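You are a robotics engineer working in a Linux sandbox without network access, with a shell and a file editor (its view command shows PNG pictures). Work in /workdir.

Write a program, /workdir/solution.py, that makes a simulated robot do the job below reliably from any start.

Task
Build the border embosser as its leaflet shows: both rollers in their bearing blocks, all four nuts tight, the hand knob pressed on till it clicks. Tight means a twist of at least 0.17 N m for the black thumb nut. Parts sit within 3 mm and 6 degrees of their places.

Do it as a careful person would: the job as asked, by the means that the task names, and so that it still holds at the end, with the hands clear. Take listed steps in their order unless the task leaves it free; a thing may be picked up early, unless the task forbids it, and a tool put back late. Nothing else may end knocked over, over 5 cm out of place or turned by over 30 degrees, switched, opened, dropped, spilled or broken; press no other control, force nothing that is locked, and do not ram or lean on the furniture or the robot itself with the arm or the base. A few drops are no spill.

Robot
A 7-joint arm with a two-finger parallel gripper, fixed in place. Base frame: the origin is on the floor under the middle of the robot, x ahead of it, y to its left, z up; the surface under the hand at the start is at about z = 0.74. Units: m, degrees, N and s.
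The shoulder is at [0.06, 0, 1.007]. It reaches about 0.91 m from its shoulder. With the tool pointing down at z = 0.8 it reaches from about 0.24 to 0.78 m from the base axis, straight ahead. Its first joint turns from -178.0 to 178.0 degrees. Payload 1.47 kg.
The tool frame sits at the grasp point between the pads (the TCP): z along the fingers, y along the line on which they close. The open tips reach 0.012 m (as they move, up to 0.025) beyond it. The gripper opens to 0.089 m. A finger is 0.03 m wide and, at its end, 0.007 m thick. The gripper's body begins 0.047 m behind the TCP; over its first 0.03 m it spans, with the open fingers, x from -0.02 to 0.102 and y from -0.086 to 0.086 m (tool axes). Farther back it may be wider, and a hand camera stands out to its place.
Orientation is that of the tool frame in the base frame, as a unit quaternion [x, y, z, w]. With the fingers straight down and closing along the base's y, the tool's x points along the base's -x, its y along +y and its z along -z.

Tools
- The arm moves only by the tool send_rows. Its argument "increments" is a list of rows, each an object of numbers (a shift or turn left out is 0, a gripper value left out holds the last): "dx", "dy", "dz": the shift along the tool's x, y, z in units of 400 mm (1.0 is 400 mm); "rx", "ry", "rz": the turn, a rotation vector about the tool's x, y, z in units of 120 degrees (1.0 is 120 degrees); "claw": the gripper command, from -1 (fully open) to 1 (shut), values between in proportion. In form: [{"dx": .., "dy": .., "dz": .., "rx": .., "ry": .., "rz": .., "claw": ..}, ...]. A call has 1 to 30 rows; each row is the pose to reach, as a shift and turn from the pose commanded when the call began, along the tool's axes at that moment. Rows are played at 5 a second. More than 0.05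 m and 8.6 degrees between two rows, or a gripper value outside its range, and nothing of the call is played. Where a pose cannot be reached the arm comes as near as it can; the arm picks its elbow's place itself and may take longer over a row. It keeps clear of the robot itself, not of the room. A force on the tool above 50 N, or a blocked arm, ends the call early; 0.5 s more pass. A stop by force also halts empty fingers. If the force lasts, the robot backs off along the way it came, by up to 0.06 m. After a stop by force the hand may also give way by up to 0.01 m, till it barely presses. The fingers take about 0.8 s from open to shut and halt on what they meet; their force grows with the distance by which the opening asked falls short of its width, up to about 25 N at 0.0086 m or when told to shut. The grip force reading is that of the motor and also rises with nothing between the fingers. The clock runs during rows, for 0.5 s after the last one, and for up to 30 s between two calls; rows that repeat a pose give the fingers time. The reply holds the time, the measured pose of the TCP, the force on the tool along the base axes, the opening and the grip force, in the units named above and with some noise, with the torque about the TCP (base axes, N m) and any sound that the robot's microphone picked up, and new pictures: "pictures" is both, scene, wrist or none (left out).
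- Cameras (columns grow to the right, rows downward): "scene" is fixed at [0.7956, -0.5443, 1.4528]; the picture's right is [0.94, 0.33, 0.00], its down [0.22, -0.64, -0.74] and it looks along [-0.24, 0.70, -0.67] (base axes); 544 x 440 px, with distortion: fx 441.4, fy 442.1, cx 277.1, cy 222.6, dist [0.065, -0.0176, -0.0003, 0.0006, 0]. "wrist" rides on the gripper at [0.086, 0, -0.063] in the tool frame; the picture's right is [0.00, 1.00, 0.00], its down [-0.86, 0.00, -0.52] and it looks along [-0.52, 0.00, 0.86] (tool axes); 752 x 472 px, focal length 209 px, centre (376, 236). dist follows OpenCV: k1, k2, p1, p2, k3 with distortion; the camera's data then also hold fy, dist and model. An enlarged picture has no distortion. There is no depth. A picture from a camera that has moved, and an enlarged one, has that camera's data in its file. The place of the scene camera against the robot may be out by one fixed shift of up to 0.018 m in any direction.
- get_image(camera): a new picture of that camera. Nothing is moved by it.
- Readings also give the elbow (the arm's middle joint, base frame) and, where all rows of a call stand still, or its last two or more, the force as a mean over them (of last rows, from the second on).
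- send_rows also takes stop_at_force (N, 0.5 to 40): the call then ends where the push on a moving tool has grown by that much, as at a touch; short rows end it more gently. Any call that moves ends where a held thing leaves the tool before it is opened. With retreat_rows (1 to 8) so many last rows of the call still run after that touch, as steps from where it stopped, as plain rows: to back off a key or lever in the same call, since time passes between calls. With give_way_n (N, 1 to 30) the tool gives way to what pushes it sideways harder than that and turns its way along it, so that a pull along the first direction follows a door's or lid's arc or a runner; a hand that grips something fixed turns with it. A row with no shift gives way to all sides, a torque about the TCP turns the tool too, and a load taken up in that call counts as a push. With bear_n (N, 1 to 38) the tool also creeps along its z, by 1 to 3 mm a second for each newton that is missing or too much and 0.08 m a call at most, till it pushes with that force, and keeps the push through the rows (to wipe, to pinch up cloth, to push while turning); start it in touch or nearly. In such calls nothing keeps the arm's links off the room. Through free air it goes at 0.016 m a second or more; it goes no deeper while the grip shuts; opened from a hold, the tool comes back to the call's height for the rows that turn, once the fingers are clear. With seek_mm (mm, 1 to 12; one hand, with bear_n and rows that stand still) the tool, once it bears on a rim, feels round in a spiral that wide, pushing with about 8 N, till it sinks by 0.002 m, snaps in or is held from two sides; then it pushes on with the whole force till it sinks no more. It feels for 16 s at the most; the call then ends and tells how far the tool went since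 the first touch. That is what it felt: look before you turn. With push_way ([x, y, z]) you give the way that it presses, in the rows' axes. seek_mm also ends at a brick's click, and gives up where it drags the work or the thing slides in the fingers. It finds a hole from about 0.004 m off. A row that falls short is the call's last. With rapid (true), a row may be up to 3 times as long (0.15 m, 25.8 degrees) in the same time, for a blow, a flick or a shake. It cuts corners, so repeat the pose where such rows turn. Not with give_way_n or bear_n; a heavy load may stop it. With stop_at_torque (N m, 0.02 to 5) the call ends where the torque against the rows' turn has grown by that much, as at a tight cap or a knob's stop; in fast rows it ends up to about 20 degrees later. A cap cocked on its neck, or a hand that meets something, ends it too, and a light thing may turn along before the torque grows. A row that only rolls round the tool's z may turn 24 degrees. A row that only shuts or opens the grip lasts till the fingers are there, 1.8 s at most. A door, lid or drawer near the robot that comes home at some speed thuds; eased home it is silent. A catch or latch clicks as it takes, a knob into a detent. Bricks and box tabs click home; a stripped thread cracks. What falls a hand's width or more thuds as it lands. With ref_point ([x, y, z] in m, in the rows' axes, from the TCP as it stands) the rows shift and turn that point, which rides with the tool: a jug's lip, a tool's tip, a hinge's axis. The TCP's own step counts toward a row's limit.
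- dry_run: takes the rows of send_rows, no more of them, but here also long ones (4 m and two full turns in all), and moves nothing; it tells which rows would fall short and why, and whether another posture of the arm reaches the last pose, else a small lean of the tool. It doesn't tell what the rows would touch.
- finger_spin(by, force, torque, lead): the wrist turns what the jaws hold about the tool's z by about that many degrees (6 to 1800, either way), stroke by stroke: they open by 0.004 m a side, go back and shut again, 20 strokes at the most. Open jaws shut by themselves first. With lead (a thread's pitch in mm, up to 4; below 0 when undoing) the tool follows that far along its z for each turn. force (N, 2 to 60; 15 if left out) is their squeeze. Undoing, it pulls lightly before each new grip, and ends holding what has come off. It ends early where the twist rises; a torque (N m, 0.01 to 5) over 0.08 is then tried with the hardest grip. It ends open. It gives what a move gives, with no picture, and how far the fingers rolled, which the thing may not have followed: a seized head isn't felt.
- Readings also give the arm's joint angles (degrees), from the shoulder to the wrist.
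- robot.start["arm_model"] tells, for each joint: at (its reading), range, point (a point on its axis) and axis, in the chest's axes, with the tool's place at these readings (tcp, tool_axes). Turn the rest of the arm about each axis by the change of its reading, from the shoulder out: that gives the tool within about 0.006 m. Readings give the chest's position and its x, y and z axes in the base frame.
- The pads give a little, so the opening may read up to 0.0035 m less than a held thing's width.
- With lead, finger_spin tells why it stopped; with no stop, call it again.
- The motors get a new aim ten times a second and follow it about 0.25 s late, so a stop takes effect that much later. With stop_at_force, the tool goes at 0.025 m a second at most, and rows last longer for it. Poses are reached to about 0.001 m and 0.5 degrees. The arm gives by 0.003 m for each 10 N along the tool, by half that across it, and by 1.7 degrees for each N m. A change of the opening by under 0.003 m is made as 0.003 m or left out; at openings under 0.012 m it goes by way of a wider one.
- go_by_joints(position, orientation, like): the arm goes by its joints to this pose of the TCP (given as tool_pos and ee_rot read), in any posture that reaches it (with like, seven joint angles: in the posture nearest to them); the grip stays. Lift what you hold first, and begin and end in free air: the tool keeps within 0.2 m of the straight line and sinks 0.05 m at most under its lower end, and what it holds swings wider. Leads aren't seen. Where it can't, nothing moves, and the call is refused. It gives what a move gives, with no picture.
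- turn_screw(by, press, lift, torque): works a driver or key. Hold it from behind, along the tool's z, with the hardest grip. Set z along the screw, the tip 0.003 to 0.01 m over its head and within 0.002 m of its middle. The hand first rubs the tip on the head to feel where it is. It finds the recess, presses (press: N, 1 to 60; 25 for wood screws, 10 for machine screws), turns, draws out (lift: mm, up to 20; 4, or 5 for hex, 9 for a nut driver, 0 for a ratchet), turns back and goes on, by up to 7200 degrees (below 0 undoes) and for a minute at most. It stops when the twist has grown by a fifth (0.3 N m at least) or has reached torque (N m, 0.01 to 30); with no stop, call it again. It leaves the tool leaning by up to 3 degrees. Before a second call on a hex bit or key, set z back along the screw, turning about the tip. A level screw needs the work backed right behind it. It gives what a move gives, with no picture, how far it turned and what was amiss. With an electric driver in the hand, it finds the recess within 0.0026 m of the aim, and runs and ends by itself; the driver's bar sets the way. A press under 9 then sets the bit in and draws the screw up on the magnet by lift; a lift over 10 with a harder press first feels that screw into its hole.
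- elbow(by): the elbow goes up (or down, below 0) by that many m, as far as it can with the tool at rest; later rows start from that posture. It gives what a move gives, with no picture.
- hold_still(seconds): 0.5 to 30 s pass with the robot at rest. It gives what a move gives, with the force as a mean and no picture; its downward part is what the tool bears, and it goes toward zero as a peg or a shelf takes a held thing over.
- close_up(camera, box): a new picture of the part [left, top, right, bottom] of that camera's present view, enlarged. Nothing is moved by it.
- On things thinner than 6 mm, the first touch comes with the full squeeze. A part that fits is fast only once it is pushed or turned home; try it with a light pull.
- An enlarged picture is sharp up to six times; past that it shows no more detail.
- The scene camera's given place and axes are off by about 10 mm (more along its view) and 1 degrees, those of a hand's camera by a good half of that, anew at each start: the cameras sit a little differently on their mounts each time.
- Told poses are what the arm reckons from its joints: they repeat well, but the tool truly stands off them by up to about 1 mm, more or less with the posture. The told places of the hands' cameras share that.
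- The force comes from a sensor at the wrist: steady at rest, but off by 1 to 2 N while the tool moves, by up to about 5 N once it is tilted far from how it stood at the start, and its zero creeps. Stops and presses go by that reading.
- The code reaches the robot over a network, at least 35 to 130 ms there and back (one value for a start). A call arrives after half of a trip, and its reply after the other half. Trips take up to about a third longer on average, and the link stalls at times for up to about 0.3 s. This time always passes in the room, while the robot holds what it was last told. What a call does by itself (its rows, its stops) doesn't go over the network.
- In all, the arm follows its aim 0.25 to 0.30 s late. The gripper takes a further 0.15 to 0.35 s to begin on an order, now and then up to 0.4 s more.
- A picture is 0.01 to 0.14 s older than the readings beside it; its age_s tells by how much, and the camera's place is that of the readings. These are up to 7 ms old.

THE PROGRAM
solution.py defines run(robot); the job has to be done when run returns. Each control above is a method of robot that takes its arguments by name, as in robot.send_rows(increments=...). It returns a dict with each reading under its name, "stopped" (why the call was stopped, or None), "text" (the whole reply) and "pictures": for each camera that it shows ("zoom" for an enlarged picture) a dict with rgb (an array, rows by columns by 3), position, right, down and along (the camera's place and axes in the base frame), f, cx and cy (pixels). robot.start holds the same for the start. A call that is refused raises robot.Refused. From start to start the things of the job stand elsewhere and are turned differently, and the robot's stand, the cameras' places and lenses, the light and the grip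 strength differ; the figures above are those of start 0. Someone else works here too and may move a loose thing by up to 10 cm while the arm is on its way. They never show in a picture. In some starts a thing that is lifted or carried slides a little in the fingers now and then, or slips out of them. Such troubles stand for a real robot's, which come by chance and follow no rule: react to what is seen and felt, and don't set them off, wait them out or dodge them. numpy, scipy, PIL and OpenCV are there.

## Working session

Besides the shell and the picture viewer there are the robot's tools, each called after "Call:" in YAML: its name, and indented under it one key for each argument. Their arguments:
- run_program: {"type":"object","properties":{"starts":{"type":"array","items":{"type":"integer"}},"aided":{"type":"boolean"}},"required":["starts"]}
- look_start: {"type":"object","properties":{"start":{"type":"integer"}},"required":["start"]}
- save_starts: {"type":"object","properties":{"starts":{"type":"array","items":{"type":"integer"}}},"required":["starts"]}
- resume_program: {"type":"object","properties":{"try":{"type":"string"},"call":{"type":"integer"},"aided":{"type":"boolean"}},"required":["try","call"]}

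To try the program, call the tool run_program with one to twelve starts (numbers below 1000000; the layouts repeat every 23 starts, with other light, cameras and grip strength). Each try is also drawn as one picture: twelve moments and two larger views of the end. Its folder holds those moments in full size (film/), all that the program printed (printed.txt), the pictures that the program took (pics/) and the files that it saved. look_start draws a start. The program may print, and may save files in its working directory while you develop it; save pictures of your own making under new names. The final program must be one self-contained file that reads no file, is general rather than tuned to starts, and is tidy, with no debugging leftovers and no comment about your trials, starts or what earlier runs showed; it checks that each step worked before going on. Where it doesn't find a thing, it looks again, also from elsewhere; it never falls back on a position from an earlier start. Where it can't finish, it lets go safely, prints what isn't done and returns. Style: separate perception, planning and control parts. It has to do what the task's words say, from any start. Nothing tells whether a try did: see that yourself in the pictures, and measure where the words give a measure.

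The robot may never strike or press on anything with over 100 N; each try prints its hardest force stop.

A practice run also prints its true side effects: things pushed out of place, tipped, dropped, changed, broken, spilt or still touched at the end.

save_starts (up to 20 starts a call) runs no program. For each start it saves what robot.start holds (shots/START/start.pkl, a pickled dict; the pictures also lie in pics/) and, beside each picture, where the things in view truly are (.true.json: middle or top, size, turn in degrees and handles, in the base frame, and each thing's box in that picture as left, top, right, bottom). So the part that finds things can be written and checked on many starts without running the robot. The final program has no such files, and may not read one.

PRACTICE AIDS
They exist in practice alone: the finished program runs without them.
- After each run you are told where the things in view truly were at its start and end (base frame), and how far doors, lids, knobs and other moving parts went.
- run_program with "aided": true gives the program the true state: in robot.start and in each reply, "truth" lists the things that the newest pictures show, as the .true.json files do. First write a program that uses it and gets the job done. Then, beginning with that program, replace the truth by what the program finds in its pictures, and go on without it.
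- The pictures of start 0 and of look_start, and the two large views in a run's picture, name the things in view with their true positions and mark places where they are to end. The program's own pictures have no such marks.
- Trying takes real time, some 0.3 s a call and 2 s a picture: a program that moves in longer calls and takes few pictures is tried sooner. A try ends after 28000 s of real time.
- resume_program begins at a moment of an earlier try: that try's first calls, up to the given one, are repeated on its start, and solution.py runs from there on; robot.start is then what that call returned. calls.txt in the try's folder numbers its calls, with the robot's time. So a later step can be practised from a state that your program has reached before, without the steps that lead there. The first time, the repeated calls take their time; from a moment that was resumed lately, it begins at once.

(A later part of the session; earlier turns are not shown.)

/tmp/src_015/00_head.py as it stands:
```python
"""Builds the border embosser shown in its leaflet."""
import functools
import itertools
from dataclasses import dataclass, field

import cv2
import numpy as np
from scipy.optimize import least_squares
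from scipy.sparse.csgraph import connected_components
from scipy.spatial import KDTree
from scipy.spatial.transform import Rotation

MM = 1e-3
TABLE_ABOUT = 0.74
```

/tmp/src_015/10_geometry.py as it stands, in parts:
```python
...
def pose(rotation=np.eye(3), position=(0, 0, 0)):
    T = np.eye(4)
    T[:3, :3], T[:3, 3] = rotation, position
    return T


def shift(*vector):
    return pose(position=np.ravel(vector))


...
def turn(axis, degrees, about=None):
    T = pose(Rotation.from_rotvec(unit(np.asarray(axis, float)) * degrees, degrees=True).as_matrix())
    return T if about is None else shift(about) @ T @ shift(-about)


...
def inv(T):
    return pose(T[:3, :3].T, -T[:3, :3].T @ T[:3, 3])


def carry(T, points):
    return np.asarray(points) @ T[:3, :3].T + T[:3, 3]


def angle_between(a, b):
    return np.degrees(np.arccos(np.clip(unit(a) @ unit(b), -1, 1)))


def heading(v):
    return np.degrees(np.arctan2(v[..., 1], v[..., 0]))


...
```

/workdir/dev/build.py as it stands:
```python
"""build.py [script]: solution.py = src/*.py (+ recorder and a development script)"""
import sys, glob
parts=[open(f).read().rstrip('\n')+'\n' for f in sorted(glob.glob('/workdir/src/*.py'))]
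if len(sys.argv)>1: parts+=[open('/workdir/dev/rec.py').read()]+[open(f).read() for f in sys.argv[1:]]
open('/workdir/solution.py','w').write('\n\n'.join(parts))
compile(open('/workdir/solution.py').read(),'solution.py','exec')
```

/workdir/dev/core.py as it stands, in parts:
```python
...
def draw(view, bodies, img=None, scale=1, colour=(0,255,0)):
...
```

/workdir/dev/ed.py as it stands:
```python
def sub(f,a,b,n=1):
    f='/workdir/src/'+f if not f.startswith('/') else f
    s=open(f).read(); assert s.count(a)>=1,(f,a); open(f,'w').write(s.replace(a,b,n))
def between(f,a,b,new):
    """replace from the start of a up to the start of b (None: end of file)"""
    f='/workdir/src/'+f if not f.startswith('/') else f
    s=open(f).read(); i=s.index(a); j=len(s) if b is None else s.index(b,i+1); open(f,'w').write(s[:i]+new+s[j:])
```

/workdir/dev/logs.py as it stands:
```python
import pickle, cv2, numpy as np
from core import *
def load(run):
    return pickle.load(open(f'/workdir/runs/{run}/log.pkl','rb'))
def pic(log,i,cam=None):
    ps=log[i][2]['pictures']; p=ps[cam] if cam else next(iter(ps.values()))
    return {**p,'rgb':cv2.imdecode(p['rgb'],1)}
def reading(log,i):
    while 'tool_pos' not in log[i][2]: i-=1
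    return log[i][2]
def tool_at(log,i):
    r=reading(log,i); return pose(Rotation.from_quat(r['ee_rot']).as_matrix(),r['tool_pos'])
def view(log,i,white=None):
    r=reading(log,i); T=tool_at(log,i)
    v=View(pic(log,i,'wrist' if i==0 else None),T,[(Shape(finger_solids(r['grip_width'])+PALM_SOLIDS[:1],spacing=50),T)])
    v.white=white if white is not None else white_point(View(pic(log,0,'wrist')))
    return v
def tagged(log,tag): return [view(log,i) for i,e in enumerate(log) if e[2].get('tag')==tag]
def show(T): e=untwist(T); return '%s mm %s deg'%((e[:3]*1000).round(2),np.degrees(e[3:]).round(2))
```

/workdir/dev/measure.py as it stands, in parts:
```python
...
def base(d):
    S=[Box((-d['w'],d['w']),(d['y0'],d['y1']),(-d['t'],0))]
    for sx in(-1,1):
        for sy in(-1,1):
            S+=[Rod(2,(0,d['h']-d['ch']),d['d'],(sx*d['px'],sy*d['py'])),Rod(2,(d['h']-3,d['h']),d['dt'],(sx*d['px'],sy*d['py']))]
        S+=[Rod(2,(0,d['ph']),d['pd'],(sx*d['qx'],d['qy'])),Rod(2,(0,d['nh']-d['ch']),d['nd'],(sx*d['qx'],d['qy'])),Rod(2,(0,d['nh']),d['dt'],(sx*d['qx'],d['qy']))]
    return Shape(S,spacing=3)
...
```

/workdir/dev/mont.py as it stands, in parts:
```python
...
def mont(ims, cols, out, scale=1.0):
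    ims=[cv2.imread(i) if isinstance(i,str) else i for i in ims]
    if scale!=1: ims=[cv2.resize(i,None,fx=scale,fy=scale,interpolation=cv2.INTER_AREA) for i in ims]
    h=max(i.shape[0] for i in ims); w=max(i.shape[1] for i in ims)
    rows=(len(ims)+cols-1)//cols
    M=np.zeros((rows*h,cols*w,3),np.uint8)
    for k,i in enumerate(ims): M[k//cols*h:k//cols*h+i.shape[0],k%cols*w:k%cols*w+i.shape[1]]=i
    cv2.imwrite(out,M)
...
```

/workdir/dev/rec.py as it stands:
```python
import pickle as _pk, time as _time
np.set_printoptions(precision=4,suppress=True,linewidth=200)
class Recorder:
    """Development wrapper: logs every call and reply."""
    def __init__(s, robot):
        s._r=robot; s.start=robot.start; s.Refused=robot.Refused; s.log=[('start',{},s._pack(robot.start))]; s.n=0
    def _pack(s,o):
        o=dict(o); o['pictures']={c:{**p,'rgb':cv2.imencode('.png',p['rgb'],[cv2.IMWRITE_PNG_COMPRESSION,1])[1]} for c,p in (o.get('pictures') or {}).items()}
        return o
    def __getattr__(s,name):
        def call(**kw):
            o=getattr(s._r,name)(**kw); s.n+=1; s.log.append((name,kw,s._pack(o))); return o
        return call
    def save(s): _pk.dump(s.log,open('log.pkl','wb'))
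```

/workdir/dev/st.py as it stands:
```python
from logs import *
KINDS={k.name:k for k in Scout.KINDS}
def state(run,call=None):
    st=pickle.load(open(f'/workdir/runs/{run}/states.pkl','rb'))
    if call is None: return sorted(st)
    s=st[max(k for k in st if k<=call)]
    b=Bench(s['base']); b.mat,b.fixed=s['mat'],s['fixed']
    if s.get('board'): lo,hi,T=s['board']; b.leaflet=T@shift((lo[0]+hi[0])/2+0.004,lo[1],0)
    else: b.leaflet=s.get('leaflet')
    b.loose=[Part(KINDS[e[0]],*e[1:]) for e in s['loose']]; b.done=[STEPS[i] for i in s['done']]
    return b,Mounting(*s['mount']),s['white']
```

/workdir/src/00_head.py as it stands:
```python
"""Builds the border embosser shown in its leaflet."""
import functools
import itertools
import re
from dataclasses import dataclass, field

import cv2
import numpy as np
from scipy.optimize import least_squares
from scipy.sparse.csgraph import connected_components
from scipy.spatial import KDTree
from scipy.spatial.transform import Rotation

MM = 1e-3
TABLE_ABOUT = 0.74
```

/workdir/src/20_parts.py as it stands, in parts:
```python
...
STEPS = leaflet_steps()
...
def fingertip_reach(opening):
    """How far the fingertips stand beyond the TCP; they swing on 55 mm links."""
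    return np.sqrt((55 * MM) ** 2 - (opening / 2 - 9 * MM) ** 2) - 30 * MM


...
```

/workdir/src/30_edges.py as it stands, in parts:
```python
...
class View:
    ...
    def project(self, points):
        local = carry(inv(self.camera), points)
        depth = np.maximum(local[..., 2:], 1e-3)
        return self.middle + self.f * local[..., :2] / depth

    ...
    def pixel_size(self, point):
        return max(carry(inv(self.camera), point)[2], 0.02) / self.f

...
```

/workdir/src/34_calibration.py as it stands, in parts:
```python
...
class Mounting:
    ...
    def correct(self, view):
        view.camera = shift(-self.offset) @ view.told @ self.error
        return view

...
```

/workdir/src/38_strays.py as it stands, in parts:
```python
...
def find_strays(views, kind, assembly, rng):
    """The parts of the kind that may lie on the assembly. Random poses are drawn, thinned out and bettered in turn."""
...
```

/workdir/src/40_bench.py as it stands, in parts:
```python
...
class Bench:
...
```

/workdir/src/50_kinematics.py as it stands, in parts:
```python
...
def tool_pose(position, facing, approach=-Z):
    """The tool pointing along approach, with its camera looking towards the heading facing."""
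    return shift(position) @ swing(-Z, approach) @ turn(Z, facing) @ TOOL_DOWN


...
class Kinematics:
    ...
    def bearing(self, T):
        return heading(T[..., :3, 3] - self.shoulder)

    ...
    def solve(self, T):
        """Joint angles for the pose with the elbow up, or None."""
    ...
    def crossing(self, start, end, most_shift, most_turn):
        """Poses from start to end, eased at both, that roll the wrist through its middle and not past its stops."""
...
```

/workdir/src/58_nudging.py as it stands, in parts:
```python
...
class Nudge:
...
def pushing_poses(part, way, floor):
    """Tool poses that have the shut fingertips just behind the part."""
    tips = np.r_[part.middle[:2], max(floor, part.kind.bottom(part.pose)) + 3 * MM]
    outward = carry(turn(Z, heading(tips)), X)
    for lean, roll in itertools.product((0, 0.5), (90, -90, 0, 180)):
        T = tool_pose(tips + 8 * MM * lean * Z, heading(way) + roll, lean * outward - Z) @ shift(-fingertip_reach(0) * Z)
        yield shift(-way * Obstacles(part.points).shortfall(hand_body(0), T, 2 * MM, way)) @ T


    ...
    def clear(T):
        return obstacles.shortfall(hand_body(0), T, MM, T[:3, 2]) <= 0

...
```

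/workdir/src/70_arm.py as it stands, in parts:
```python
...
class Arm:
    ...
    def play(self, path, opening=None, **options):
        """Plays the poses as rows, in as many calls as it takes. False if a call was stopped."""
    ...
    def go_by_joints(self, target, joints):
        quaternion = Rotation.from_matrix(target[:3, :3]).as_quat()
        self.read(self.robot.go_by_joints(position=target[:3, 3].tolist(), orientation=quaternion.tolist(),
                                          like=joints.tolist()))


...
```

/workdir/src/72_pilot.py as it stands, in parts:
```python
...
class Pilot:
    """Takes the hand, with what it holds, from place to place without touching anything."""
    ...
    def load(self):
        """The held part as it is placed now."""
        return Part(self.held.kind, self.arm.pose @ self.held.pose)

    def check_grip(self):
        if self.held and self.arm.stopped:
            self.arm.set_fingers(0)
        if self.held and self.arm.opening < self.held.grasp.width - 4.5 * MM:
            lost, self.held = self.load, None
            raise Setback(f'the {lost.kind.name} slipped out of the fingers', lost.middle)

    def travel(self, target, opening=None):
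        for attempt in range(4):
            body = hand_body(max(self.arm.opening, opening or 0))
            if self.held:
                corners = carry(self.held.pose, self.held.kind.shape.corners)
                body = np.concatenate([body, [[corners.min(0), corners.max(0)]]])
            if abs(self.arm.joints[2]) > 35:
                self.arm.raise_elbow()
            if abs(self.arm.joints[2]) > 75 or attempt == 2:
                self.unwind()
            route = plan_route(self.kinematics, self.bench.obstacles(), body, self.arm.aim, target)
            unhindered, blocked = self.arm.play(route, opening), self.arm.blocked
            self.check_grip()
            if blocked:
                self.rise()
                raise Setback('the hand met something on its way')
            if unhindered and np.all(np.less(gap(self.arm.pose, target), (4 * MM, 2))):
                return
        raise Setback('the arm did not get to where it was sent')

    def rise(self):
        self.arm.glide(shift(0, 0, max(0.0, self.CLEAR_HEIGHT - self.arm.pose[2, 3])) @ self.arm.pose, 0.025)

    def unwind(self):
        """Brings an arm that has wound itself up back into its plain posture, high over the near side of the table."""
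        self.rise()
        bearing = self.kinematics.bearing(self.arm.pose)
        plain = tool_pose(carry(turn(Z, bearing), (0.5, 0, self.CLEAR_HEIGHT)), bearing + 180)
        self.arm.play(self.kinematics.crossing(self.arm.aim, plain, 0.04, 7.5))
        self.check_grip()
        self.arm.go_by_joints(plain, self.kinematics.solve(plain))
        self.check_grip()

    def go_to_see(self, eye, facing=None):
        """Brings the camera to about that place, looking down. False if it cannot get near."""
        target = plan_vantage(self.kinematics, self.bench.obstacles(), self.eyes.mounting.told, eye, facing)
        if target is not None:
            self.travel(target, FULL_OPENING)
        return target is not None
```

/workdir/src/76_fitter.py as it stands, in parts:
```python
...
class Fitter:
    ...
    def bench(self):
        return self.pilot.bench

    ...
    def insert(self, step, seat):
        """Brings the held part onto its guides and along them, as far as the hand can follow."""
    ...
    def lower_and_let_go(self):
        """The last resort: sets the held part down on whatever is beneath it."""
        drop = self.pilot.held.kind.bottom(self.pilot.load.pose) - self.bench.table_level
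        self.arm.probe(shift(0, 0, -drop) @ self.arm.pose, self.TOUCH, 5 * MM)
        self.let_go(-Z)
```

```bash
cd /workdir && cat > /tmp/e.py <<'E'
import sys; sys.path.insert(0,'/workdir/dev')
from ed import *
between('72_pilot.py','    def unwind(self):','    def go_to_see(','''    def plain_pose(self):
        """The hand pointing down, high over the mat before the base."""
        spot = np.r_[carry(self.bench.base, (0, -0.13, 0))[:2], self.CLEAR_HEIGHT]
        return tool_pose(spot, self.kinematics.bearing(shift(spot)) + 180)

    def cross_high(self, target):
        self.rise()
        self.arm.play(self.kinematics.crossing(self.arm.aim, target, 0.04, 7.5))

    def unwind(self):
        """Tries to bring a wound-up arm back into its plain posture. It starts higher, as the hand dips on the way."""
        plain = self.plain_pose()
        for above in (0.08, 0.16):
            self.cross_high(shift(above * Z) @ plain)
            with contextlib.suppress(self.arm.robot.Refused):
                return self.arm.go_by_joints(plain, self.kinematics.solve(plain))

''')
sub('72_pilot.py','''                self.unwind()
            route''','''                self.unwind()
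                self.check_grip()
            route''')
sub('76_fitter.py','''        """The last resort: sets the held part down on whatever is beneath it."""
''','''        """The last resort: sets the held part down before the base, on whatever is there."""
        self.pilot.cross_high(self.pilot.plain_pose())
''')
sub('00_head.py','import functools\n','import contextlib\nimport functools\n')
sub('58_nudging.py','''        T = tool_pose(tips + 8 * MM * lean * Z, heading(way) + roll, lean * outward - Z) @ shift(-fingertip_reach(0) * Z)
''','''        at_tips = tool_pose(tips + 8 * MM * lean * Z, heading(way) + roll, lean * outward - Z)
        T = at_tips @ shift(-fingertip_reach(0) * Z)
''')
E
cat dev/ed.py; python3 /tmp/e.py; cat src/00_head.py; sed -n 62,92p src/72_pilot.py
cat > dev/exp_wind.py <<'E'
def run(robot):
    p=Pilot(robot); a=p.arm; k=p.kinematics
    def P(r,b,z=1.04): return tool_pose(carry(turn(Z,b),(r,0,z)),b+180)
    def goj(T,like):
        try: a.go_by_joints(T,np.array(like,float)); return 'ok'
        except robot.Refused as e: return str(e)[:30]
    def rows(T): a.play(k.crossing(a.aim,T,0.04,7.5))
    b=-8
    for like in ([104,16,-120,112.7,14,75,-8],[-128,11,134,112.7,-8,75,8],[100,-25,-110,112.7,-8,75,8],[160,8,-168,112.7,0,75,0]):
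        for r in (0.56,0.63,0.71):
            p.bench=Bench(shift(carry(turn(Z,25),(r,0,0.76)))@turn(Z,-45))
            rows(P(0.5,b)); o=goj(P(0.5,b),like); j=a.joints; n=len(getattr(robot,'log',[]))
            p.unwind(); print(r,o,j[:3],a.joints[:3],a.pose[:3,3].round(2))
E
python3 dev/build.py dev/exp_wind.py
```

```text
def sub(f,a,b,n=1):
    f='/workdir/src/'+f if not f.startswith('/') else f
    s=open(f).read(); assert s.count(a)>=1,(f,a); open(f,'w').write(s.replace(a,b,n))
def between(f,a,b,new):
    """replace from the start of a up to the start of b (None: end of file)"""
    f='/workdir/src/'+f if not f.startswith('/') else f
    s=open(f).read(); i=s.index(a); j=len(s) if b is None else s.index(b,i+1); open(f,'w').write(s[:i]+new+s[j:])
"""Builds the border embosser shown in its leaflet."""
import contextlib
import functools
import itertools
import re
from dataclasses import dataclass, field

import cv2
import numpy as np
from scipy.optimize import least_squares
from scipy.sparse.csgraph import connected_components
from scipy.spatial import KDTree
from scipy.spatial.transform import Rotation

MM = 1e-3
TABLE_ABOUT = 0.74
            if blocked:
                self.rise()
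                raise Setback('the hand met something on its way')
            if unhindered and np.all(np.less(gap(self.arm.pose, target), (4 * MM, 2))):
                return
        raise Setback('the arm did not get to where it was sent')

    def rise(self):
        self.arm.glide(shift(0, 0, max(0.0, self.CLEAR_HEIGHT - self.arm.pose[2, 3])) @ self.arm.pose, 0.025)

    def plain_pose(self):
        """The hand pointing down, high over the mat before the base."""
        spot = np.r_[carry(self.bench.base, (0, -0.13, 0))[:2], self.CLEAR_HEIGHT]
        return tool_pose(spot, self.kinematics.bearing(shift(spot)) + 180)

    def cross_high(self, target):
        self.rise()
        self.arm.play(self.kinematics.crossing(self.arm.aim, target, 0.04, 7.5))

    def unwind(self):
        """Tries to bring a wound-up arm back into its plain posture. It starts higher, as the hand dips on the way."""
        plain = self.plain_pose()
        for above in (0.08, 0.16):
            self.cross_high(shift(above * Z) @ plain)
            with contextlib.suppress(self.arm.robot.Refused):
                return self.arm.go_by_joints(plain, self.kinematics.solve(plain))

    def go_to_see(self, eye, facing=None):
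        """Brings the camera to about that place, looking down. False if it cannot get near."""
        target = plan_vantage(self.kinematics, self.bench.obstacles(), self.eyes.mounting.told, eye, facing)
        if target is not None:
```

Call:
run_program:
  starts: [12]
  aided: true

```text
start 12: the program crashed; ended at 10 s after 3 calls; force stops 0; side effects: none; picture: runs/027_start12/film.png
truly, at the start (base frame, m): black bearing block middle [0.387, 0.56, 0.758], turned 22.0 degrees; black bearing block middle [0.262, 0.489, 0.758], turned 143.0 degrees; white bearing block middle [0.421, 0.491, 0.761], turned -45.0 degrees; white bearing block middle [0.371, 0.412, 0.761], turned 35.0 degrees; blue bearing block middle [0.443, 0.636, 0.748], turned 38.0 degrees; blue bearing block middle [0.448, 0.331, 0.754], turned 110.0 degrees; black rubber roller middle [0.803, 0.124, 0.761], turned -135.0 degrees; gold pattern roller middle [0.759, 0.068, 0.761], turned -135.0 degrees; silver feed plate middle [0.459, 0.145, 0.753], turned 44.0 degrees; cream bridge middle [0.269, 0.339, 0.762], turned -45.0 degrees; red spacer middle [0.762, -0.1, 0.753], turned 147.0 degrees; red spacer middle [0.725, -0.049, 0.753], turned -166.0 degrees; red spacer middle [0.751, -0.014, 0.753], turned -27.0 degrees; red spacer middle [0.826, -0.125, 0.747], turned 31.0 degrees; black thumb nut middle [0.657, 0.097, 0.753], turned -90.0 degrees; black thumb nut middle [0.562, -0.059, 0.752], turned 126.0 degrees
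truly, at the end (base frame, m): black bearing block middle [0.387, 0.56, 0.758], turned 22.0 degrees; black bearing block middle [0.262, 0.489, 0.758], turned 143.0 degrees; white bearing block middle [0.421, 0.491, 0.761], turned -45.0 degrees; white bearing block middle [0.371, 0.412, 0.761], turned 35.0 degrees; blue bearing block middle [0.443, 0.636, 0.748], turned 38.0 degrees; blue bearing block middle [0.448, 0.331, 0.754], turned 110.0 degrees; black rubber roller middle [0.803, 0.124, 0.761], turned -135.0 degrees; gold pattern roller middle [0.759, 0.068, 0.761], turned -135.0 degrees; silver feed plate middle [0.459, 0.145, 0.753], turned 44.0 degrees; cream bridge middle [0.269, 0.339, 0.762], turned -45.0 degrees; red spacer middle [0.762, -0.1, 0.753], turned 147.0 degrees; red spacer middle [0.725, -0.049, 0.753], turned -166.0 degrees; red spacer middle [0.751, -0.014, 0.753], turned -27.0 degrees; red spacer middle [0.826, -0.125, 0.747], turned 31.0 degrees; black thumb nut middle [0.657, 0.097, 0.753], turned -90.0 degrees; black thumb nut middle [0.562, -0.059, 0.752], turned 126.0 degrees
Traceback (most recent call last):
  File "solution.py", line 2424, in run
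    rows(P(0.5,b)); o=goj(P(0.5,b),like); j=a.joints; n=len(getattr(robot,'log',[]))
                                                        ~~~^^^^^^^^^^^^^^^^^^^^^^^^^
TypeError: object of type 'function' has no len()
```

```bash
cd /workdir && sed -i "s/; n=len(getattr(robot,'log',\[\]))//" dev/exp_wind.py && python3 dev/build.py dev/exp_wind.py
```

```text
(no output)
```

Call:
run_program:
  starts: [12]
  aided: true

```text
start 12: the program ran to its end; ended at 149 s after 61 calls; force stops 0; side effects: none; picture: runs/028_start12/film.png
truly, at the start (base frame, m): black bearing block middle [0.387, 0.56, 0.758], turned 22.0 degrees; black bearing block middle [0.262, 0.489, 0.758], turned 143.0 degrees; white bearing block middle [0.421, 0.491, 0.761], turned -45.0 degrees; white bearing block middle [0.371, 0.412, 0.761], turned 35.0 degrees; blue bearing block middle [0.443, 0.636, 0.748], turned 38.0 degrees; blue bearing block middle [0.448, 0.331, 0.754], turned 110.0 degrees; black rubber roller middle [0.803, 0.124, 0.761], turned -135.0 degrees; gold pattern roller middle [0.759, 0.068, 0.761], turned -135.0 degrees; silver feed plate middle [0.459, 0.145, 0.753], turned 44.0 degrees; cream bridge middle [0.269, 0.339, 0.762], turned -45.0 degrees; red spacer middle [0.762, -0.1, 0.753], turned 147.0 degrees; red spacer middle [0.725, -0.049, 0.753], turned -166.0 degrees; red spacer middle [0.751, -0.014, 0.753], turned -27.0 degrees; red spacer middle [0.826, -0.125, 0.747], turned 31.0 degrees; black thumb nut middle [0.657, 0.097, 0.753], turned -90.0 degrees; black thumb nut middle [0.562, -0.059, 0.752], turned 126.0 degrees
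truly, at the end (base frame, m): black bearing block middle [0.387, 0.56, 0.758], turned 22.0 degrees; black bearing block middle [0.262, 0.489, 0.758], turned 143.0 degrees; white bearing block middle [0.421, 0.491, 0.761], turned -45.0 degrees; white bearing block middle [0.371, 0.412, 0.761], turned 35.0 degrees; blue bearing block middle [0.443, 0.636, 0.748], turned 38.0 degrees; blue bearing block middle [0.448, 0.331, 0.754], turned 110.0 degrees; black rubber roller middle [0.803, 0.124, 0.761], turned -135.0 degrees; gold pattern roller middle [0.759, 0.068, 0.761], turned -135.0 degrees; silver feed plate middle [0.459, 0.145, 0.753], turned 44.0 degrees; cream bridge middle [0.269, 0.339, 0.762], turned -45.0 degrees; red spacer middle [0.762, -0.1, 0.753], turned 147.0 degrees; red spacer middle [0.725, -0.049, 0.753], turned -166.0 degrees; red spacer middle [0.751, -0.014, 0.753], turned -27.0 degrees; red spacer middle [0.826, -0.125, 0.747], turned 31.0 degrees; black thumb nut middle [0.657, 0.097, 0.753], turned -90.0 degrees; black thumb nut middle [0.562, -0.059, 0.752], turned 126.0 degrees
0.56 ok [ 100.2   18.1 -117.9] [ 22.4 -18.4  -0.2] [0.42 0.14 1.04]
0.63 ok [ 100.9   18.3 -118.5] [25.2 -4.8 -2.6] [0.48 0.17 1.04]
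0.71 ok [ 100.3   18.3 -118.2] [23.2 10.6 -0.2] [0.55 0.21 1.04]
0.56 ok [-125.6   14.8  123.1] [ 22.8 -18.3  -0.5] [0.42 0.14 1.04]
0.63 ok [-125.7   14.8  123.1] [18.6 -4.8  3.7] [0.48 0.17 1.04]
0.71 ok [-126.    14.7  123.4] [22.  10.9  1.1] [0.55 0.21 1.04]
0.56 ok [ 89.9 -52.8 -66.7] [ 22.8 -18.7  -0.6] [0.42 0.14 1.04]
0.63 ok [ 90.  -53.  -66.7] [23.1 -5.1 -0.5] [0.48 0.17 1.04]
0.71 ok [ 90.1 -52.8 -66.8] [23.3 10.8 -0.4] [0.55 0.21 1.04]
0.56 ok [ 149.3    8.2 -159.8] [ 22.8 -18.4  -0.7] [0.42 0.14 1.04]
0.63 ok [ 148.9    8.  -159.4] [22.5 -4.8 -0.1] [0.48 0.17 1.04]
0.71 ok [ 148.9    7.9 -159.4] [22.9 10.9  0.1] [0.55 0.21 1.04]
```

```bash
cd /workdir && cat runs/028_start12/printed.txt; cat dev/stray.py; grep -n "strays\|STEP 1[4-8]\|Setback" runs/025_start9/trace.txt | cut -c1-220 | tail -50
```

```text
0.56 ok [ 100.2   18.1 -117.9] [ 22.4 -18.4  -0.2] [0.42 0.14 1.04]
0.63 ok [ 100.9   18.3 -118.5] [25.2 -4.8 -2.6] [0.48 0.17 1.04]
0.71 ok [ 100.3   18.3 -118.2] [23.2 10.6 -0.2] [0.55 0.21 1.04]
0.56 ok [-125.6   14.8  123.1] [ 22.8 -18.3  -0.5] [0.42 0.14 1.04]
0.63 ok [-125.7   14.8  123.1] [18.6 -4.8  3.7] [0.48 0.17 1.04]
0.71 ok [-126.    14.7  123.4] [22.  10.9  1.1] [0.55 0.21 1.04]
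0.56 ok [ 89.9 -52.8 -66.7] [ 22.8 -18.7  -0.6] [0.42 0.14 1.04]
0.63 ok [ 90.  -53.  -66.7] [23.1 -5.1 -0.5] [0.48 0.17 1.04]
0.71 ok [ 90.1 -52.8 -66.8] [23.3 10.8 -0.4] [0.55 0.21 1.04]
0.56 ok [ 149.3    8.2 -159.8] [ 22.8 -18.4  -0.7] [0.42 0.14 1.04]
0.63 ok [ 148.9    8.  -159.4] [22.5 -4.8 -0.1] [0.48 0.17 1.04]
0.71 ok [ 148.9    7.9 -159.4] [22.9 10.9  0.1] [0.55 0.21 1.04]
from st import *
import os
if __name__=='__main__':
    import time,sys
    from mont import mont
    cases=[('023_start1',2,81,(90,1,26)),('023_start2',11,277,(-43,33,5)),('023_start3',4,118,(-63,3,115)),('023_start5',5,141,(-4,-15,54)),('023_start5',8,239,(15,-56,46)),('023_start6',2,77,(26,1,29)),('023_start6',16,509,None),('023_start4',14,436,None)]
    ims=[]
    for ci in map(int,sys.argv[1:]):
        run,i,c,true=cases[ci]
        log=load(run); b,m,w=state(run,c+4); kind=STEPS[i].kind
        end=next((k for k in range(c+8,len(log)) if log[k][0]=='send_rows' and log[k][1]['increments'][0].get('claw',-1)>0.99),len(log))
        vs=[m.correct(view(log,k,w)) for k in range(c+2,min(end,c+45)) if log[k][2].get('pictures')]
        ctr=carry(b.base,(0,-0.015,0.04))
        vs=[v for v in vs if v.inside(v.project(carry(b.base,BASE.shape.corners))).mean()>0.8 and v.inside(v.project(ctr))]
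        vs=sorted(vs,key=lambda v:v.pixel_size(ctr))[:4]
        t0=time.time(); out=find_strays(vs,kind,b.assembly,np.random.default_rng(int(os.environ.get('SEED',0))))
        print(run,kind.name,true,'views',[(carry(inv(b.base),v.eye)*1000).round().tolist() for v in vs],'%.0fs'%(time.time()-t0))
        for p in out: print('  ->',(carry(inv(b.base),p.middle)*1000).round(),'%.2f'%p.belief)
        if out:
            K=Kinematics(log[0][2]); p=max(out,key=lambda p:p.belief); b.loose.append(p); B=b.base; step=STEPS[i]
            goal=Goal([B@step.seat@E for E in kind.equivalents(15)],B[:3,:3]@step.way,step.fall,B[:3,:3]@step.lead_in)
            tr=plan_transfer(K,b.obstacles(p),p,goal); print('     direct',tr and round(tr.cost),'lift',can_be_lifted(K,b.obstacles(p),p))
        for v in vs[:3]:
            im=draw(v,[p.body for p in out],scale=2); u=(v.project(out[0].middle if out else ctr)*2).astype(int); r=int(0.07/v.pixel_size(ctr)*2)
            im=cv2.getRectSubPix(im,(2*r,2*r),(float(u[0]),float(u[1]))); ims.append(cv2.resize((255*(im/255.)**0.6).astype(np.uint8),(320,320),interpolation=cv2.INTER_AREA))
    mont(ims,6,'/workdir/view/a.png',1)
68: 162    294 !! travel Setback the gold roller slipped out of the fingers
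72: 179    317    !! strays [(0.63, [48.0, 1.0, 66.0], 17)]
148: 339    562 !! travel Setback the bridge slipped out of the fingers
152: 355    585    !! strays [(0.7, [-27.0, -9.0, 77.0], 10)]
162: 374    618 STEP 14 thumb nut rss 612
181: 413    841 STEP 15 thumb nut rss 612
200: 451   1063 STEP 16 thumb nut rss 612
204: 461   1083 !! travel Setback the thumb nut slipped out of the fingers
205: 461   1083 STEP 16 thumb nut rss 612
208: 477   1106    !! strays [(0.43, [39.0, -33.0, 53.0], 59), (0.36, [-24.0, -36.0, 57.0], 26), (0.38, [-37.0, -34.0, 54.0], 116)]
212: 479   1126 !! take Setback the thumb nut is not where it was
213: 479   1126 STEP 16 thumb nut rss 634
216: 495   1152    !! strays [(0.42, [-34.0, -35.0, 47.0], 139), (0.39, [39.0, -39.0, 51.0], 108), (0.38, [-25.0, -36.0, 57.0], 16)]
219: 507   1184    !! strays [(0.46, [21.0, -23.0, 59.0], 123), (0.41, [39.0, -33.0, 53.0], 58), (0.35, [-25.0, -36.0, 57.0], 23)]
243: 561   1461 STEP 17 thumb nut rss 645
246: 563   1466 !! take Setback the thumb nut is not where it was
247: 563   1466 STEP 17 thumb nut rss 645
252: 588   1509    !! strays [(0.33, [-48.0, -78.0, 10.0], 106), (0.44, [-41.0, -39.0, 51.0], 72), (0.4, [-26.0, -36.0, 61.0], 30), (0.38, [34.0, -36.0, 58.0], 102)]
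258: 598   1544 !! take Setback the thumb nut is not where it was
259: 598   1544 STEP 17 thumb nut rss 660
264: 604   1560 !! take Setback the thumb nut is not where it was
265: 604   1560 STEP 17 thumb nut rss 660
269: 611   1575 !! take Setback the thumb nut is not where it was
270: 611   1575 STEP 17 thumb nut rss 660
274: 636   1617    !! strays [(0.52, [48.0, 44.0, 16.0], 107), (0.33, [-37.0, -40.0, 56.0], 106), (0.44, [-16.0, -28.0, 57.0], 125), (0.37, [34.0, -36.0, 57.0], 72)]
278: 644   1668 !! carry_out Setback the thumb nut could not be taken as it lay
279: 644   1668 STEP 17 thumb nut rss 660
280: 657   1687    !! strays [(0.4, [39.0, -30.0, 54.0], 111), (0.38, [-39.0, -38.0, 58.0], 49), (0.55, [48.0, 49.0, 32.0], 106)]
284: 657   1687 !! carry_out Setback the thumb nut could not be taken as it lay
```

```bash
cd /workdir && cat > dev/stray2.py <<'E'
from st import *
import os,re,glob,time,sys
def cases():
    out=[]
    for tr in sorted(glob.glob('/workdir/runs/025*/trace.txt')):
        run=tr.split('/')[-2]; step=None
        for line in open(tr):
            if ' STEP ' in line: step=int(line.split('STEP')[1].split()[0])
            if '!! strays' in line: out.append((run,step,int(line.split()[0]),line.split('strays')[1].strip()[:70]))
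    return out
_logs={}
def get(case):
    run,i,c,_=case
    if run not in _logs: _logs.clear(); _logs[run]=load(run)
    log=_logs[run]; b,m,w=state(run,c)
    ks=[k for k in range(c,c-14,-1) if log[k][2].get('pictures')][:4][::-1]
    return b,[m.correct(view(log,k,w)) for k in ks],STEPS[i].kind,log
def crops(b,vs,bodies,ctr=None,half=0.075,size=400):
    ims=[]; ctr=carry(b.base,(0,-0.015,0.05)) if ctr is None else ctr
    for v in vs:
        im=draw(v,bodies,scale=2); u=(v.project(ctr)*2).astype(int); r=int(half/v.pixel_size(ctr)*2)
        im=cv2.getRectSubPix(im,(2*r,2*r),(float(u[0]),float(u[1]))); ims.append(cv2.resize((255*(im/255.)**0.6).astype(np.uint8),(size,size),interpolation=cv2.INTER_AREA))
    return ims
if __name__=='__main__':
    from mont import mont
    cs=cases()
    if len(sys.argv)==1:
        for n,c in enumerate(cs): print(n,c)
    ims=[]
    for n in map(int,sys.argv[1:]):
        b,vs,kind,log=get(cs[n]); t0=time.time()
        out=find_strays(vs,kind,b.assembly,np.random.default_rng(int(os.environ.get('SEED',0))))
        print(n,cs[n][:3],kind.name,'%.0fs'%(time.time()-t0),[(round(float(p.belief),2),(carry(inv(b.base),p.middle)*1000).round().tolist(),round(angle_between(p.pose[:3,2],Z))) for p in out],flush=True)
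        ims+=crops(b,vs,[p.body for p in out if p.belief>.5],half=.09)
    if ims: mont(ims[:16],4,'/workdir/view/a.png',1)
E
cd dev && python3 stray2.py
```

```text
0 ('025_start10', 3, 118, '[]')
1 ('025_start10', 5, 187, '[(0.4, [12.0, -43.0, 51.0], 121)]')
2 ('025_start10', 5, 211, '[(0.39, [-2.0, -43.0, 51.0], 59)]')
3 ('025_start10', 6, 269, '[(0.76, [146.0, -13.0, 4.0], 2)]')
4 ('025_start10', 7, 316, '[]')
5 ('025_start10', 13, 466, '[]')
6 ('025_start10', 15, 556, '[(0.5, [-78.0, -17.0, 16.0], 90), (0.52, [96.0, 15.0, -13.0], 100), (0')
7 ('025_start10', 17, 653, '[(0.53, [-78.0, -7.0, 13.0], 90)]')
8 ('025_start10', 17, 667, '[(0.54, [-78.0, -1.0, 16.0], 90)]')
9 ('025_start10', 17, 679, '[(0.51, [-79.0, -8.0, 19.0], 90), (0.48, [-39.0, -40.0, 59.0], 67), (0')
10 ('025_start10', 17, 732, '[(0.8, [7.0, -29.0, 47.0], 0), (0.53, [-77.0, -4.0, 14.0], 90), (0.34,')
11 ('025_start10', 17, 755, '[(0.82, [-1.0, -28.0, 47.0], 0), (0.44, [-40.0, -37.0, 57.0], 63), (0.')
12 ('025_start11', 2, 95, '[(0.73, [34.0, -1.0, 31.0], 20)]')
13 ('025_start11', 4, 162, '[(0.4, [-0.0, -43.0, 50.0], 59)]')
14 ('025_start11', 5, 207, '[]')
15 ('025_start11', 8, 301, '[]')
16 ('025_start11', 10, 385, '[]')
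17 ('025_start11', 14, 514, '[(0.83, [10.0, -42.0, 46.0], 180)]')
18 ('025_start11', 14, 537, '[(0.81, [6.0, -43.0, 47.0], 180)]')
19 ('025_start11', 14, 558, '[(0.86, [4.0, -35.0, 47.0], 180)]')
20 ('025_start12', 2, 97, '[(0.7, [43.0, 1.0, 33.0], 25)]')
21 ('025_start12', 3, 144, '[(0.4, [-42.0, 8.0, 90.0], 134), (0.31, [-48.0, 9.0, 122.0], 77)]')
22 ('025_start12', 4, 192, '[(0.74, [-80.0, 4.0, 15.0], 0), (0.47, [-19.0, -53.0, 69.0], 60)]')
23 ('025_start12', 16, 508, '[(0.39, [-38.0, -31.0, 52.0], 114), (0.4, [-41.0, -36.0, 61.0], 67), (')
24 ('025_start7', 3, 116, '[(0.72, [-38.0, -113.0, 1.0], 11), (0.5, [-35.0, -109.0, -18.0], 162),')
25 ('025_start7', 9, 266, '[(0.76, [-6.0, -30.0, 45.0], 0)]')
26 ('025_start7', 11, 333, '[]')
27 ('025_start7', 12, 393, '[]')
28 ('025_start7', 16, 555, '[(0.8, [0.0, 36.0, 7.0], 180), (0.37, [40.0, -31.0, 48.0], 107)]')
29 ('025_start7', 16, 571, '[(0.84, [0.0, 35.0, 7.0], 180), (0.38, [39.0, -33.0, 55.0], 121)]')
30 ('025_start7', 16, 589, '[(0.83, [0.0, 36.0, 7.0], 180), (0.46, [3.0, 37.0, 12.0], 29), (0.44, ')
31 ('025_start7', 16, 609, '[(0.82, [1.0, 36.0, 8.0], 180), (0.39, [38.0, -33.0, 52.0], 90)]')
32 ('025_start7', 16, 627, '[(0.83, [0.0, 35.0, 8.0], 180), (0.37, [38.0, -32.0, 54.0], 90)]')
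33 ('025_start8', 5, 212, '[(0.43, [-61.0, -4.0, 102.0], 89), (0.39, [12.0, -43.0, 50.0], 59)]')
34 ('025_start8', 12, 391, '[]')
35 ('025_start8', 12, 414, '[]')
36 ('025_start8', 12, 438, '[]')
37 ('025_start8', 15, 557, '[(0.39, [-36.0, -35.0, 46.0], 90)]')
38 ('025_start8', 18, 712, '[]')
39 ('025_start9', 6, 179, '[(0.63, [48.0, 1.0, 66.0], 17)]')
40 ('025_start9', 13, 355, '[(0.7, [-27.0, -9.0, 77.0], 10)]')
41 ('025_start9', 16, 477, '[(0.43, [39.0, -33.0, 53.0], 59), (0.36, [-24.0, -36.0, 57.0], 26), (0')
42 ('025_start9', 16, 495, '[(0.42, [-34.0, -35.0, 47.0], 139), (0.39, [39.0, -39.0, 51.0], 108), ')
43 ('025_start9', 16, 507, '[(0.46, [21.0, -23.0, 59.0], 123), (0.41, [39.0, -33.0, 53.0], 58), (0')
44 ('025_start9', 17, 588, '[(0.33, [-48.0, -78.0, 10.0], 106), (0.44, [-41.0, -39.0, 51.0], 72), ')
45 ('025_start9', 17, 636, '[(0.52, [48.0, 44.0, 16.0], 107), (0.33, [-37.0, -40.0, 56.0], 106), (')
46 ('025_start9', 17, 657, '[(0.4, [39.0, -30.0, 54.0], 111), (0.38, [-39.0, -38.0, 58.0], 49), (0')
```

```bash
cd /workdir/dev && python3 stray2.py 41 45 && cat ../src/32_search.py ../src/36_finder.py
```

```text
41 ('025_start9', 16, 477) thumb nut 10s [(0.36, [39.0, -31.0, 51.0], 90), (0.38, [-26.0, -36.0, 57.0], 22)]
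45 ('025_start9', 17, 636) thumb nut 11s [(0.34, [-37.0, -40.0, 56.0], 106), (0.43, [39.0, -30.0, 52.0], 109), (0.52, [16.0, -23.0, 61.0], 123)]
# ======================================================================================
# Perception, part 2: finding parts by their paint and outline
# ======================================================================================
PAINTS = {  # ranges of hue, saturation and brightness, the last against the table's
    'red': ((-25, 20), (0.4, 1), (0.1, 9)), 'gold': ((26, 62), (0.4, 1), (0.1, 9)),
    'wood': ((18, 48), (0.25, 0.7), (0.35, 9)), 'teal': ((145, 200), (0.2, 1), (0.1, 9)),
    'blue': ((200, 250), (0.3, 1), (0.1, 9)), 'purple': ((250, 305), (0.25, 1), (0.1, 9)),
    'black': ((0, 360), (0, 0.4), (0, 0.55)), 'white': ((0, 360), (0, 0.35), (0.42, 9)),
    'silver': ((0, 360), (0, 0.25), (0.33, 9)), 'table': ((0, 360), (0, 0.25), (0.62, 9)),
    'mat': ((85, 185), (0.07, 0.2), (0.12, 0.65))}


def white_point(view):
    """The colour of the light, taken from the bright parts of a wide picture."""
    pixels = view.rgb.reshape(-1, 3).astype(np.float32)
    pixels = pixels[pixels.max(1) < 250]
    return np.median(pixels[pixels.sum(1) >= np.percentile(pixels.sum(1), 75)], axis=0)


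def paint_mask(view, paint):
    if paint not in view.masks:
        hue, saturation, value = cv2.split(view.colours)
        (first, last), (palest, purest), (darkest, brightest) = PAINTS[paint]
        mask = (((hue - first) % 360 <= last - first) & (saturation >= palest) & (saturation <= purest)
                & (value >= darkest) & (value <= brightest))
        view.masks[paint] = mask if paint == 'mat' else mask & ~paint_mask(view, 'mat')
    return view.masks[paint]


def paint_share(view, kind, T, others=()):
    """How many points on the part's painted faces show in the view, and how many of them in its paint."""
    points = kind.shape.skin[::max(1, len(kind.shape.skin) // 150)]
    points = kind.shape.centre + (points - kind.shape.centre) * 0.9
    eye = carry(inv(T), view.eye)
    along, painted = kind.shape.first_hit(eye, points - eye)
    hits = carry(T, (eye + (points - eye) * np.minimum(along, 9)[:, None])[painted & (along < 9)])
    u, v = view.project(hits[view.inside(view.project(hits)) & view.unscreened(hits, others)]).round().astype(int).T
    return len(u), paint_mask(view, kind.paint)[v, u].sum()


class EdgeChart:
    """For every pixel of a view and each of eight directions, how near an edge of that direction runs."""
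    DIRECTIONS = 8

    def __init__(self, view, pixel_size, tolerance):
        self.view, self.scale = view, min(1.0, 2.5 * pixel_size / tolerance)
        tones = cv2.resize(view.tones, None, fx=self.scale, fy=self.scale, interpolation=cv2.INTER_AREA)
        gx, gy = (cv2.Scharr(tones, cv2.CV_32F, k, 1 - k) / 32 for k in (1, 0))
        xx, xy, yy = (gx * gx).mean(2), (gx * gy).mean(2), (gy * gy).mean(2)
        power, across = np.hypot(xx - yy, 2 * xy), 0.5 * np.arctan2(2 * xy, xx - yy)
        strength = power / (power + 0.05 ** 2)
        width = 2 * int(round(0.6 * tolerance * self.scale / pixel_size)) + 1
        disc = cv2.getStructuringElement(cv2.MORPH_ELLIPSE, (width, width))
        layers = [strength * np.sin(across - k * np.pi / self.DIRECTIONS) ** 16 for k in range(self.DIRECTIONS)]
        near = np.array([cv2.GaussianBlur(cv2.dilate(layer, disc), (0, 0), 0.8) for layer in layers])
        self.layers = near - 0.5 * np.roll(near, self.DIRECTIONS // 2, axis=0)
        self.layers[:, [0, -1], :] = self.layers[:, :, [0, -1]] = 0.1

    def _layer(self, points, tangents):
        along = self.view.project(points + MM * tangents) - self.view.project(points)
        return np.round(heading(along) * self.DIRECTIONS / 180).astype(int) % self.DIRECTIONS

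    def nearness(self, points, tangents):
        """How near to each of the points an edge runs along its tangent."""
        cells = np.clip((self.view.project(points) + 0.5) * self.scale, 0, np.array(self.layers.shape[:0:-1]) - 1)
        return self.layers[self._layer(points, tangents), cells[..., 1].astype(int), cells[..., 0].astype(int)]

    def scores(self, places, points, tangents):
        """The mean nearness for the points when they are shifted to each of many places close together."""
        view, (_, rows, columns) = self.view, self.layers.shape
        layer = self._layer(points + places.mean(0), tangents)
        a, b = carry(inv(view.camera), places).astype(np.float32), (points @ view.camera[:3, :3]).astype(np.float32)
        zoom = np.float32(view.f * self.scale) / np.maximum(a[:, 2:] + b[:, 2], 0.01)
        u, v = (np.clip((a[:, k:k + 1] + b[:, k]) * zoom + np.float32((view.middle[k] + 0.5) * self.scale), 0, size - 1)
                .astype(np.int32) for k, size in enumerate((columns, rows)))
        return self.layers.ravel()[(layer * rows + v) * columns + u].mean(1)


@functools.lru_cache(maxsize=None)
def rest_poses(kind, rest, tolerance):
    """The different ways to turn a part that has its rest-th direction up, standing at the origin."""
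    return kind.restings(kind.rests[rest], np.zeros(3), min(20.0, np.degrees(1.5 * tolerance / kind.shape.radius)))


@functools.lru_cache(maxsize=None)
def sketch(shape, direction):
    """A sparse contour of the shape as it shows from a direction, given as three whole numbers."""
    points, tangents = shape.contour(shape.centre + 0.35 * unit(np.array(direction) + 0.01))
    chosen = np.linspace(0, len(points) - 1, min(len(points), 80)).astype(int)
    return points[chosen], tangents[chosen]


def propose(view, kind, rests, level, allowed, count, tolerance=2.5 * MM):
    """The best (score, pose) pairs for a part lying at that level, in places (n x 3) that allowed lets through."""
    corners = view.on_level(lattice((0, 0), view.size - 1, 1e4), level)
    corners = np.clip(corners, view.eye - 0.7, view.eye + 0.7)
    places = lattice(np.r_[corners.min(0)[:2], level], np.r_[corners.max(0)[:2], level], tolerance)
    middles = places + Z * min(kind.shape.high - kind.shape.low) / 2
    keep = view.inside(view.project(middles)) & allowed(places)
    places, middles = places[keep], middles[keep]
    if not len(places):
        return []
    pixel_size = view.pixel_size(middles.mean(0))
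    painted = cv2.blur(paint_mask(view, kind.paint).astype(np.float32), (int(12 * MM / pixel_size) | 1,) * 2)
    chart = EdgeChart(view, pixel_size, tolerance)
    window = (int(1.2 * kind.shape.radius * chart.scale / pixel_size) | 1,) * 2
    busy = cv2.blur((chart.layers.max(0) > 0.45).astype(np.float32), window)
    u, v = view.project(middles).astype(int).T
    keep = (painted[v, u] > 0.45) & (busy[(v * chart.scale).astype(int), (u * chart.scale).astype(int)] > 0.05)
    places = places[keep][view.unscreened(middles[keep])]
    cells = np.unique(np.floor(places[:, :2] / 0.1), axis=0, return_inverse=True)[1].ravel()
    found = []
    for cell in np.unique(cells):
        here = places[cells == cell]
        for T in (T for rest in rests for T in rest_poses(kind, rest, tolerance)):
            towards_eye = T[:3, :3].T @ unit(view.eye - here.mean(0))
            points, tangents = sketch(kind.shape, tuple(np.round(5 * towards_eye).astype(int)))
            points, tangents = carry(T, points), tangents @ T[:3, :3].T
            likely = here[np.argsort(-chart.scores(here, points[::4], tangents[::4]))[:100]]
            scores = chart.scores(likely, points, tangents)
            for _ in range(min(count, 4)):
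                best = scores.argmax()
                found.append((scores[best], shift(likely[best]) @ T))
                scores = np.where(np.linalg.norm(likely - likely[best], axis=1) < 12 * MM, -1, scores)
    return leading(kind, found, count)


def scan(view, shape, T, within, swivel, tolerance=2.5 * MM):
    """Where the upright shape shows best, up to that far from T and turned by up to swivel degrees."""
    places = T[:3, 3] + lattice((-within, -within, 0), (within, within, 0), tolerance)
    chart = EdgeChart(view, view.pixel_size(T[:3, 3]), tolerance)
    points, tangents = shape.contour(carry(inv(T), view.eye))
    chosen = np.linspace(0, len(points) - 1, 200).astype(int)
    found = []
    for yaw in np.arange(-swivel, swivel + 1, 2):
        R = (turn(Z, yaw) @ T)[:3, :3]
        p, t = points[chosen] @ R.T, tangents[chosen] @ R.T
        likely = places[np.argsort(-chart.scores(places, p[::5], t[::5]))[:100]]
        scores = chart.scores(likely, p, t)
        found.append((scores.max(), pose(R, likely[scores.argmax()])))
    return max(found, key=lambda guess: guess[0])[1]


def leading(kind, guesses, count):
    """Of (score, pose) pairs, those for the count best places: at each the best, and other turns that come near it."""
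    groups = []
    for score, T in sorted(guesses, key=lambda guess: -guess[0])[:100 * count]:
        group = next((g for g in groups if np.linalg.norm(kind.middle(T) - kind.middle(g[0][1])) < 14 * MM), None)
        if group is None:
            groups.append([(score, T)])
        elif len(group) < 3 and score > 0.82 * group[0][0] and all(kind.apart(T, other)[1] > 35 for _, other in group):
            group.append((score, T))
    return [guess for group in groups[:count] for guess in group]
# ======================================================================================
# Perception, part 4: telling the true parts from what only looks like them
# ======================================================================================
DOUBTFUL, LIKELY, CERTAIN = 0.25, 0.5, 0.7


@dataclass(eq=False)
class Part:
    """A loose part, where it was last seen, and how well the pictures bore that out."""
    kind: Kind
    pose: np.ndarray
    belief: float = 1.0
    way_out: np.ndarray = None  # for one that is stuck on its guides: the shift that frees it, in the base's frame

    @property
    def body(self):
        return self.kind.shape, self.pose

    @property
    def middle(self):
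        return self.kind.middle(self.pose)

    @property
    def points(self):
        return carry(self.pose, self.kind.shape.skin)

    def overlaps(self, other):
        if np.linalg.norm(self.middle - other.middle) > self.kind.shape.radius + other.kind.shape.radius:
            return False
        return any((b.kind.shape.distance(carry(inv(b.pose), a.points)) < 0.5 * MM).mean() > 0.15
                   for a, b in ((self, other), (other, self)))


def weigh(views, kind, fit, others=()):
    """The part as fitted, believed in as far as both its edges and its paint show."""
    seen, painted = np.sum([paint_share(view, kind, fit.pose, others) for view in views], axis=0)
    return Part(kind, fit.pose, fit.support * min(1.0, painted / (0.75 * seen + 1)) * min(1.0, fit.share / 0.5))


def best_fit(views, kind, starts, others, reach=3.5 * MM, slack=(8 * MM, 12)):
    fits = [fit_shape(views, kind.shape, T, reach, others, slack) for T in starts]
    return max((weigh(views, kind, fit, others) for fit in fits), key=lambda part: part.belief)


def likeliest_turn(views, part, others):
    """The part as it is, or turned in a look-alike way that fits its holes and notches clearly better."""
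    kind = part.kind
    if part.belief < DOUBTFUL or not kind.look_alikes:
        return part
    same, *turned = (fit_shape(views, kind.shape, part.pose @ T, 1.5 * MM, others, (1.5 * MM, 2))
                     for T in [np.eye(4)] + kind.look_alikes)
    best = max(turned, key=lambda fit: fit.evidence)
    return weigh(views, kind, best, others) if best.evidence > same.evidence + 4 else part


def examine(views, kind, guess, eye, others=()):
    """Fits the part near a guess that was made from eye, trying other depths and, if in doubt, other tilts."""
    middle = kind.middle(guess)
    views = [v for v in views if v.inside(v.project(middle), 0)]
    if not views:
        return Part(kind, guess, 0.0)
    part = best_fit(views, kind, [shift(unit(eye - middle) * depth * MM) @ guess for depth in (-5, 1, 7)], others)
    if DOUBTFUL < part.belief < CERTAIN:
        tilt = min(25.0, np.degrees(6 * MM / kind.shape.radius) + 5)
        tilted = [turn(axis, s * tilt, part.middle) @ part.pose for axis in (X, Y) for s in SIDES]
        part = max(part, best_fit(views, kind, tilted, others), key=lambda part: part.belief)
    part = likeliest_turn(views, part, others)
    return Part(kind, kind.levelled(part.pose), part.belief)


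def find_parts(views, kind, count, rests, level, allowed, others=()):
    """The parts of the kind that the views may show, of which about count are expected, the likeliest first."""
    guesses = [(score, T, view) for view in views for score, T in propose(view, kind, rests, level, allowed, count + 1)]
    found = []
    for score, T, view in sorted(guesses, key=lambda guess: -guess[0]):
        sure = without_overlaps([part for part in found if part.belief > CERTAIN])
        same = [part for part in sure if part.overlaps(Part(kind, T))]
        if score > (0.3 if len(sure) < count else 0.45) and not any(kind.apart(T, p.pose)[1] < 35 for p in same):
            found.append(examine(views, kind, T, view.eye, others))
    return without_overlaps(found)


def without_overlaps(parts):
    kept = []
    for part in sorted(parts, key=lambda part: -part.belief):
        if not any(part.overlaps(other) for other in kept):
            kept.append(part)
    return kept


def chart_paint(views, paint, places, others=()):
    """For each of the places, in how many views it shows, and in how many of them in that paint."""
    shows, painted = np.zeros((2, len(places)), int)
    for view in views:
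        pixels = view.project(places)
        seen = np.flatnonzero(view.inside(pixels))
        seen = seen[view.unscreened(places[seen], others)]
        u, v = pixels[seen].round().astype(int).T
        shows[seen] += 1
        painted[seen] += paint_mask(view, paint)[v, u]
    return shows, painted


def find_mat(views, middle, level, others):
    """The corners (4 x 2) of the dark mat around the middle, or None."""
    flat = lattice(middle[:2] - 0.6, middle[:2] + 0.6, 6 * MM)
    places = np.c_[flat, np.full(len(flat), level)]
    shows, bare = chart_paint(views, 'table', places, others)
    dark = (2 * bare <= shows) & (chart_paint(views, 'table', places)[0] > 0)
    dark = dark.astype(np.uint8).reshape(len(np.unique(flat[:, 0])), -1)
    dark = cv2.morphologyEx(dark, cv2.MORPH_OPEN, cv2.getStructuringElement(cv2.MORPH_ELLIPSE, (9, 9)))
    labels = cv2.connectedComponents(dark)[1].ravel()
    if not labels.any():
        return None
    return cv2.boxPoints(cv2.minAreaRect(flat[labels == np.bincount(labels)[1:].argmax() + 1].astype(np.float32)))


def find_rests(views, outline, level, others):
    """Points on the wooden rests and chocks, which stand up to that level on the mat."""
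    flat = lattice(outline.min(0), outline.max(0), 3 * MM)
    places = np.c_[flat, np.full(len(flat), level)]
    shows, wooden = chart_paint(views, 'wood', places, others)
    return places[2 * wooden > shows]
```

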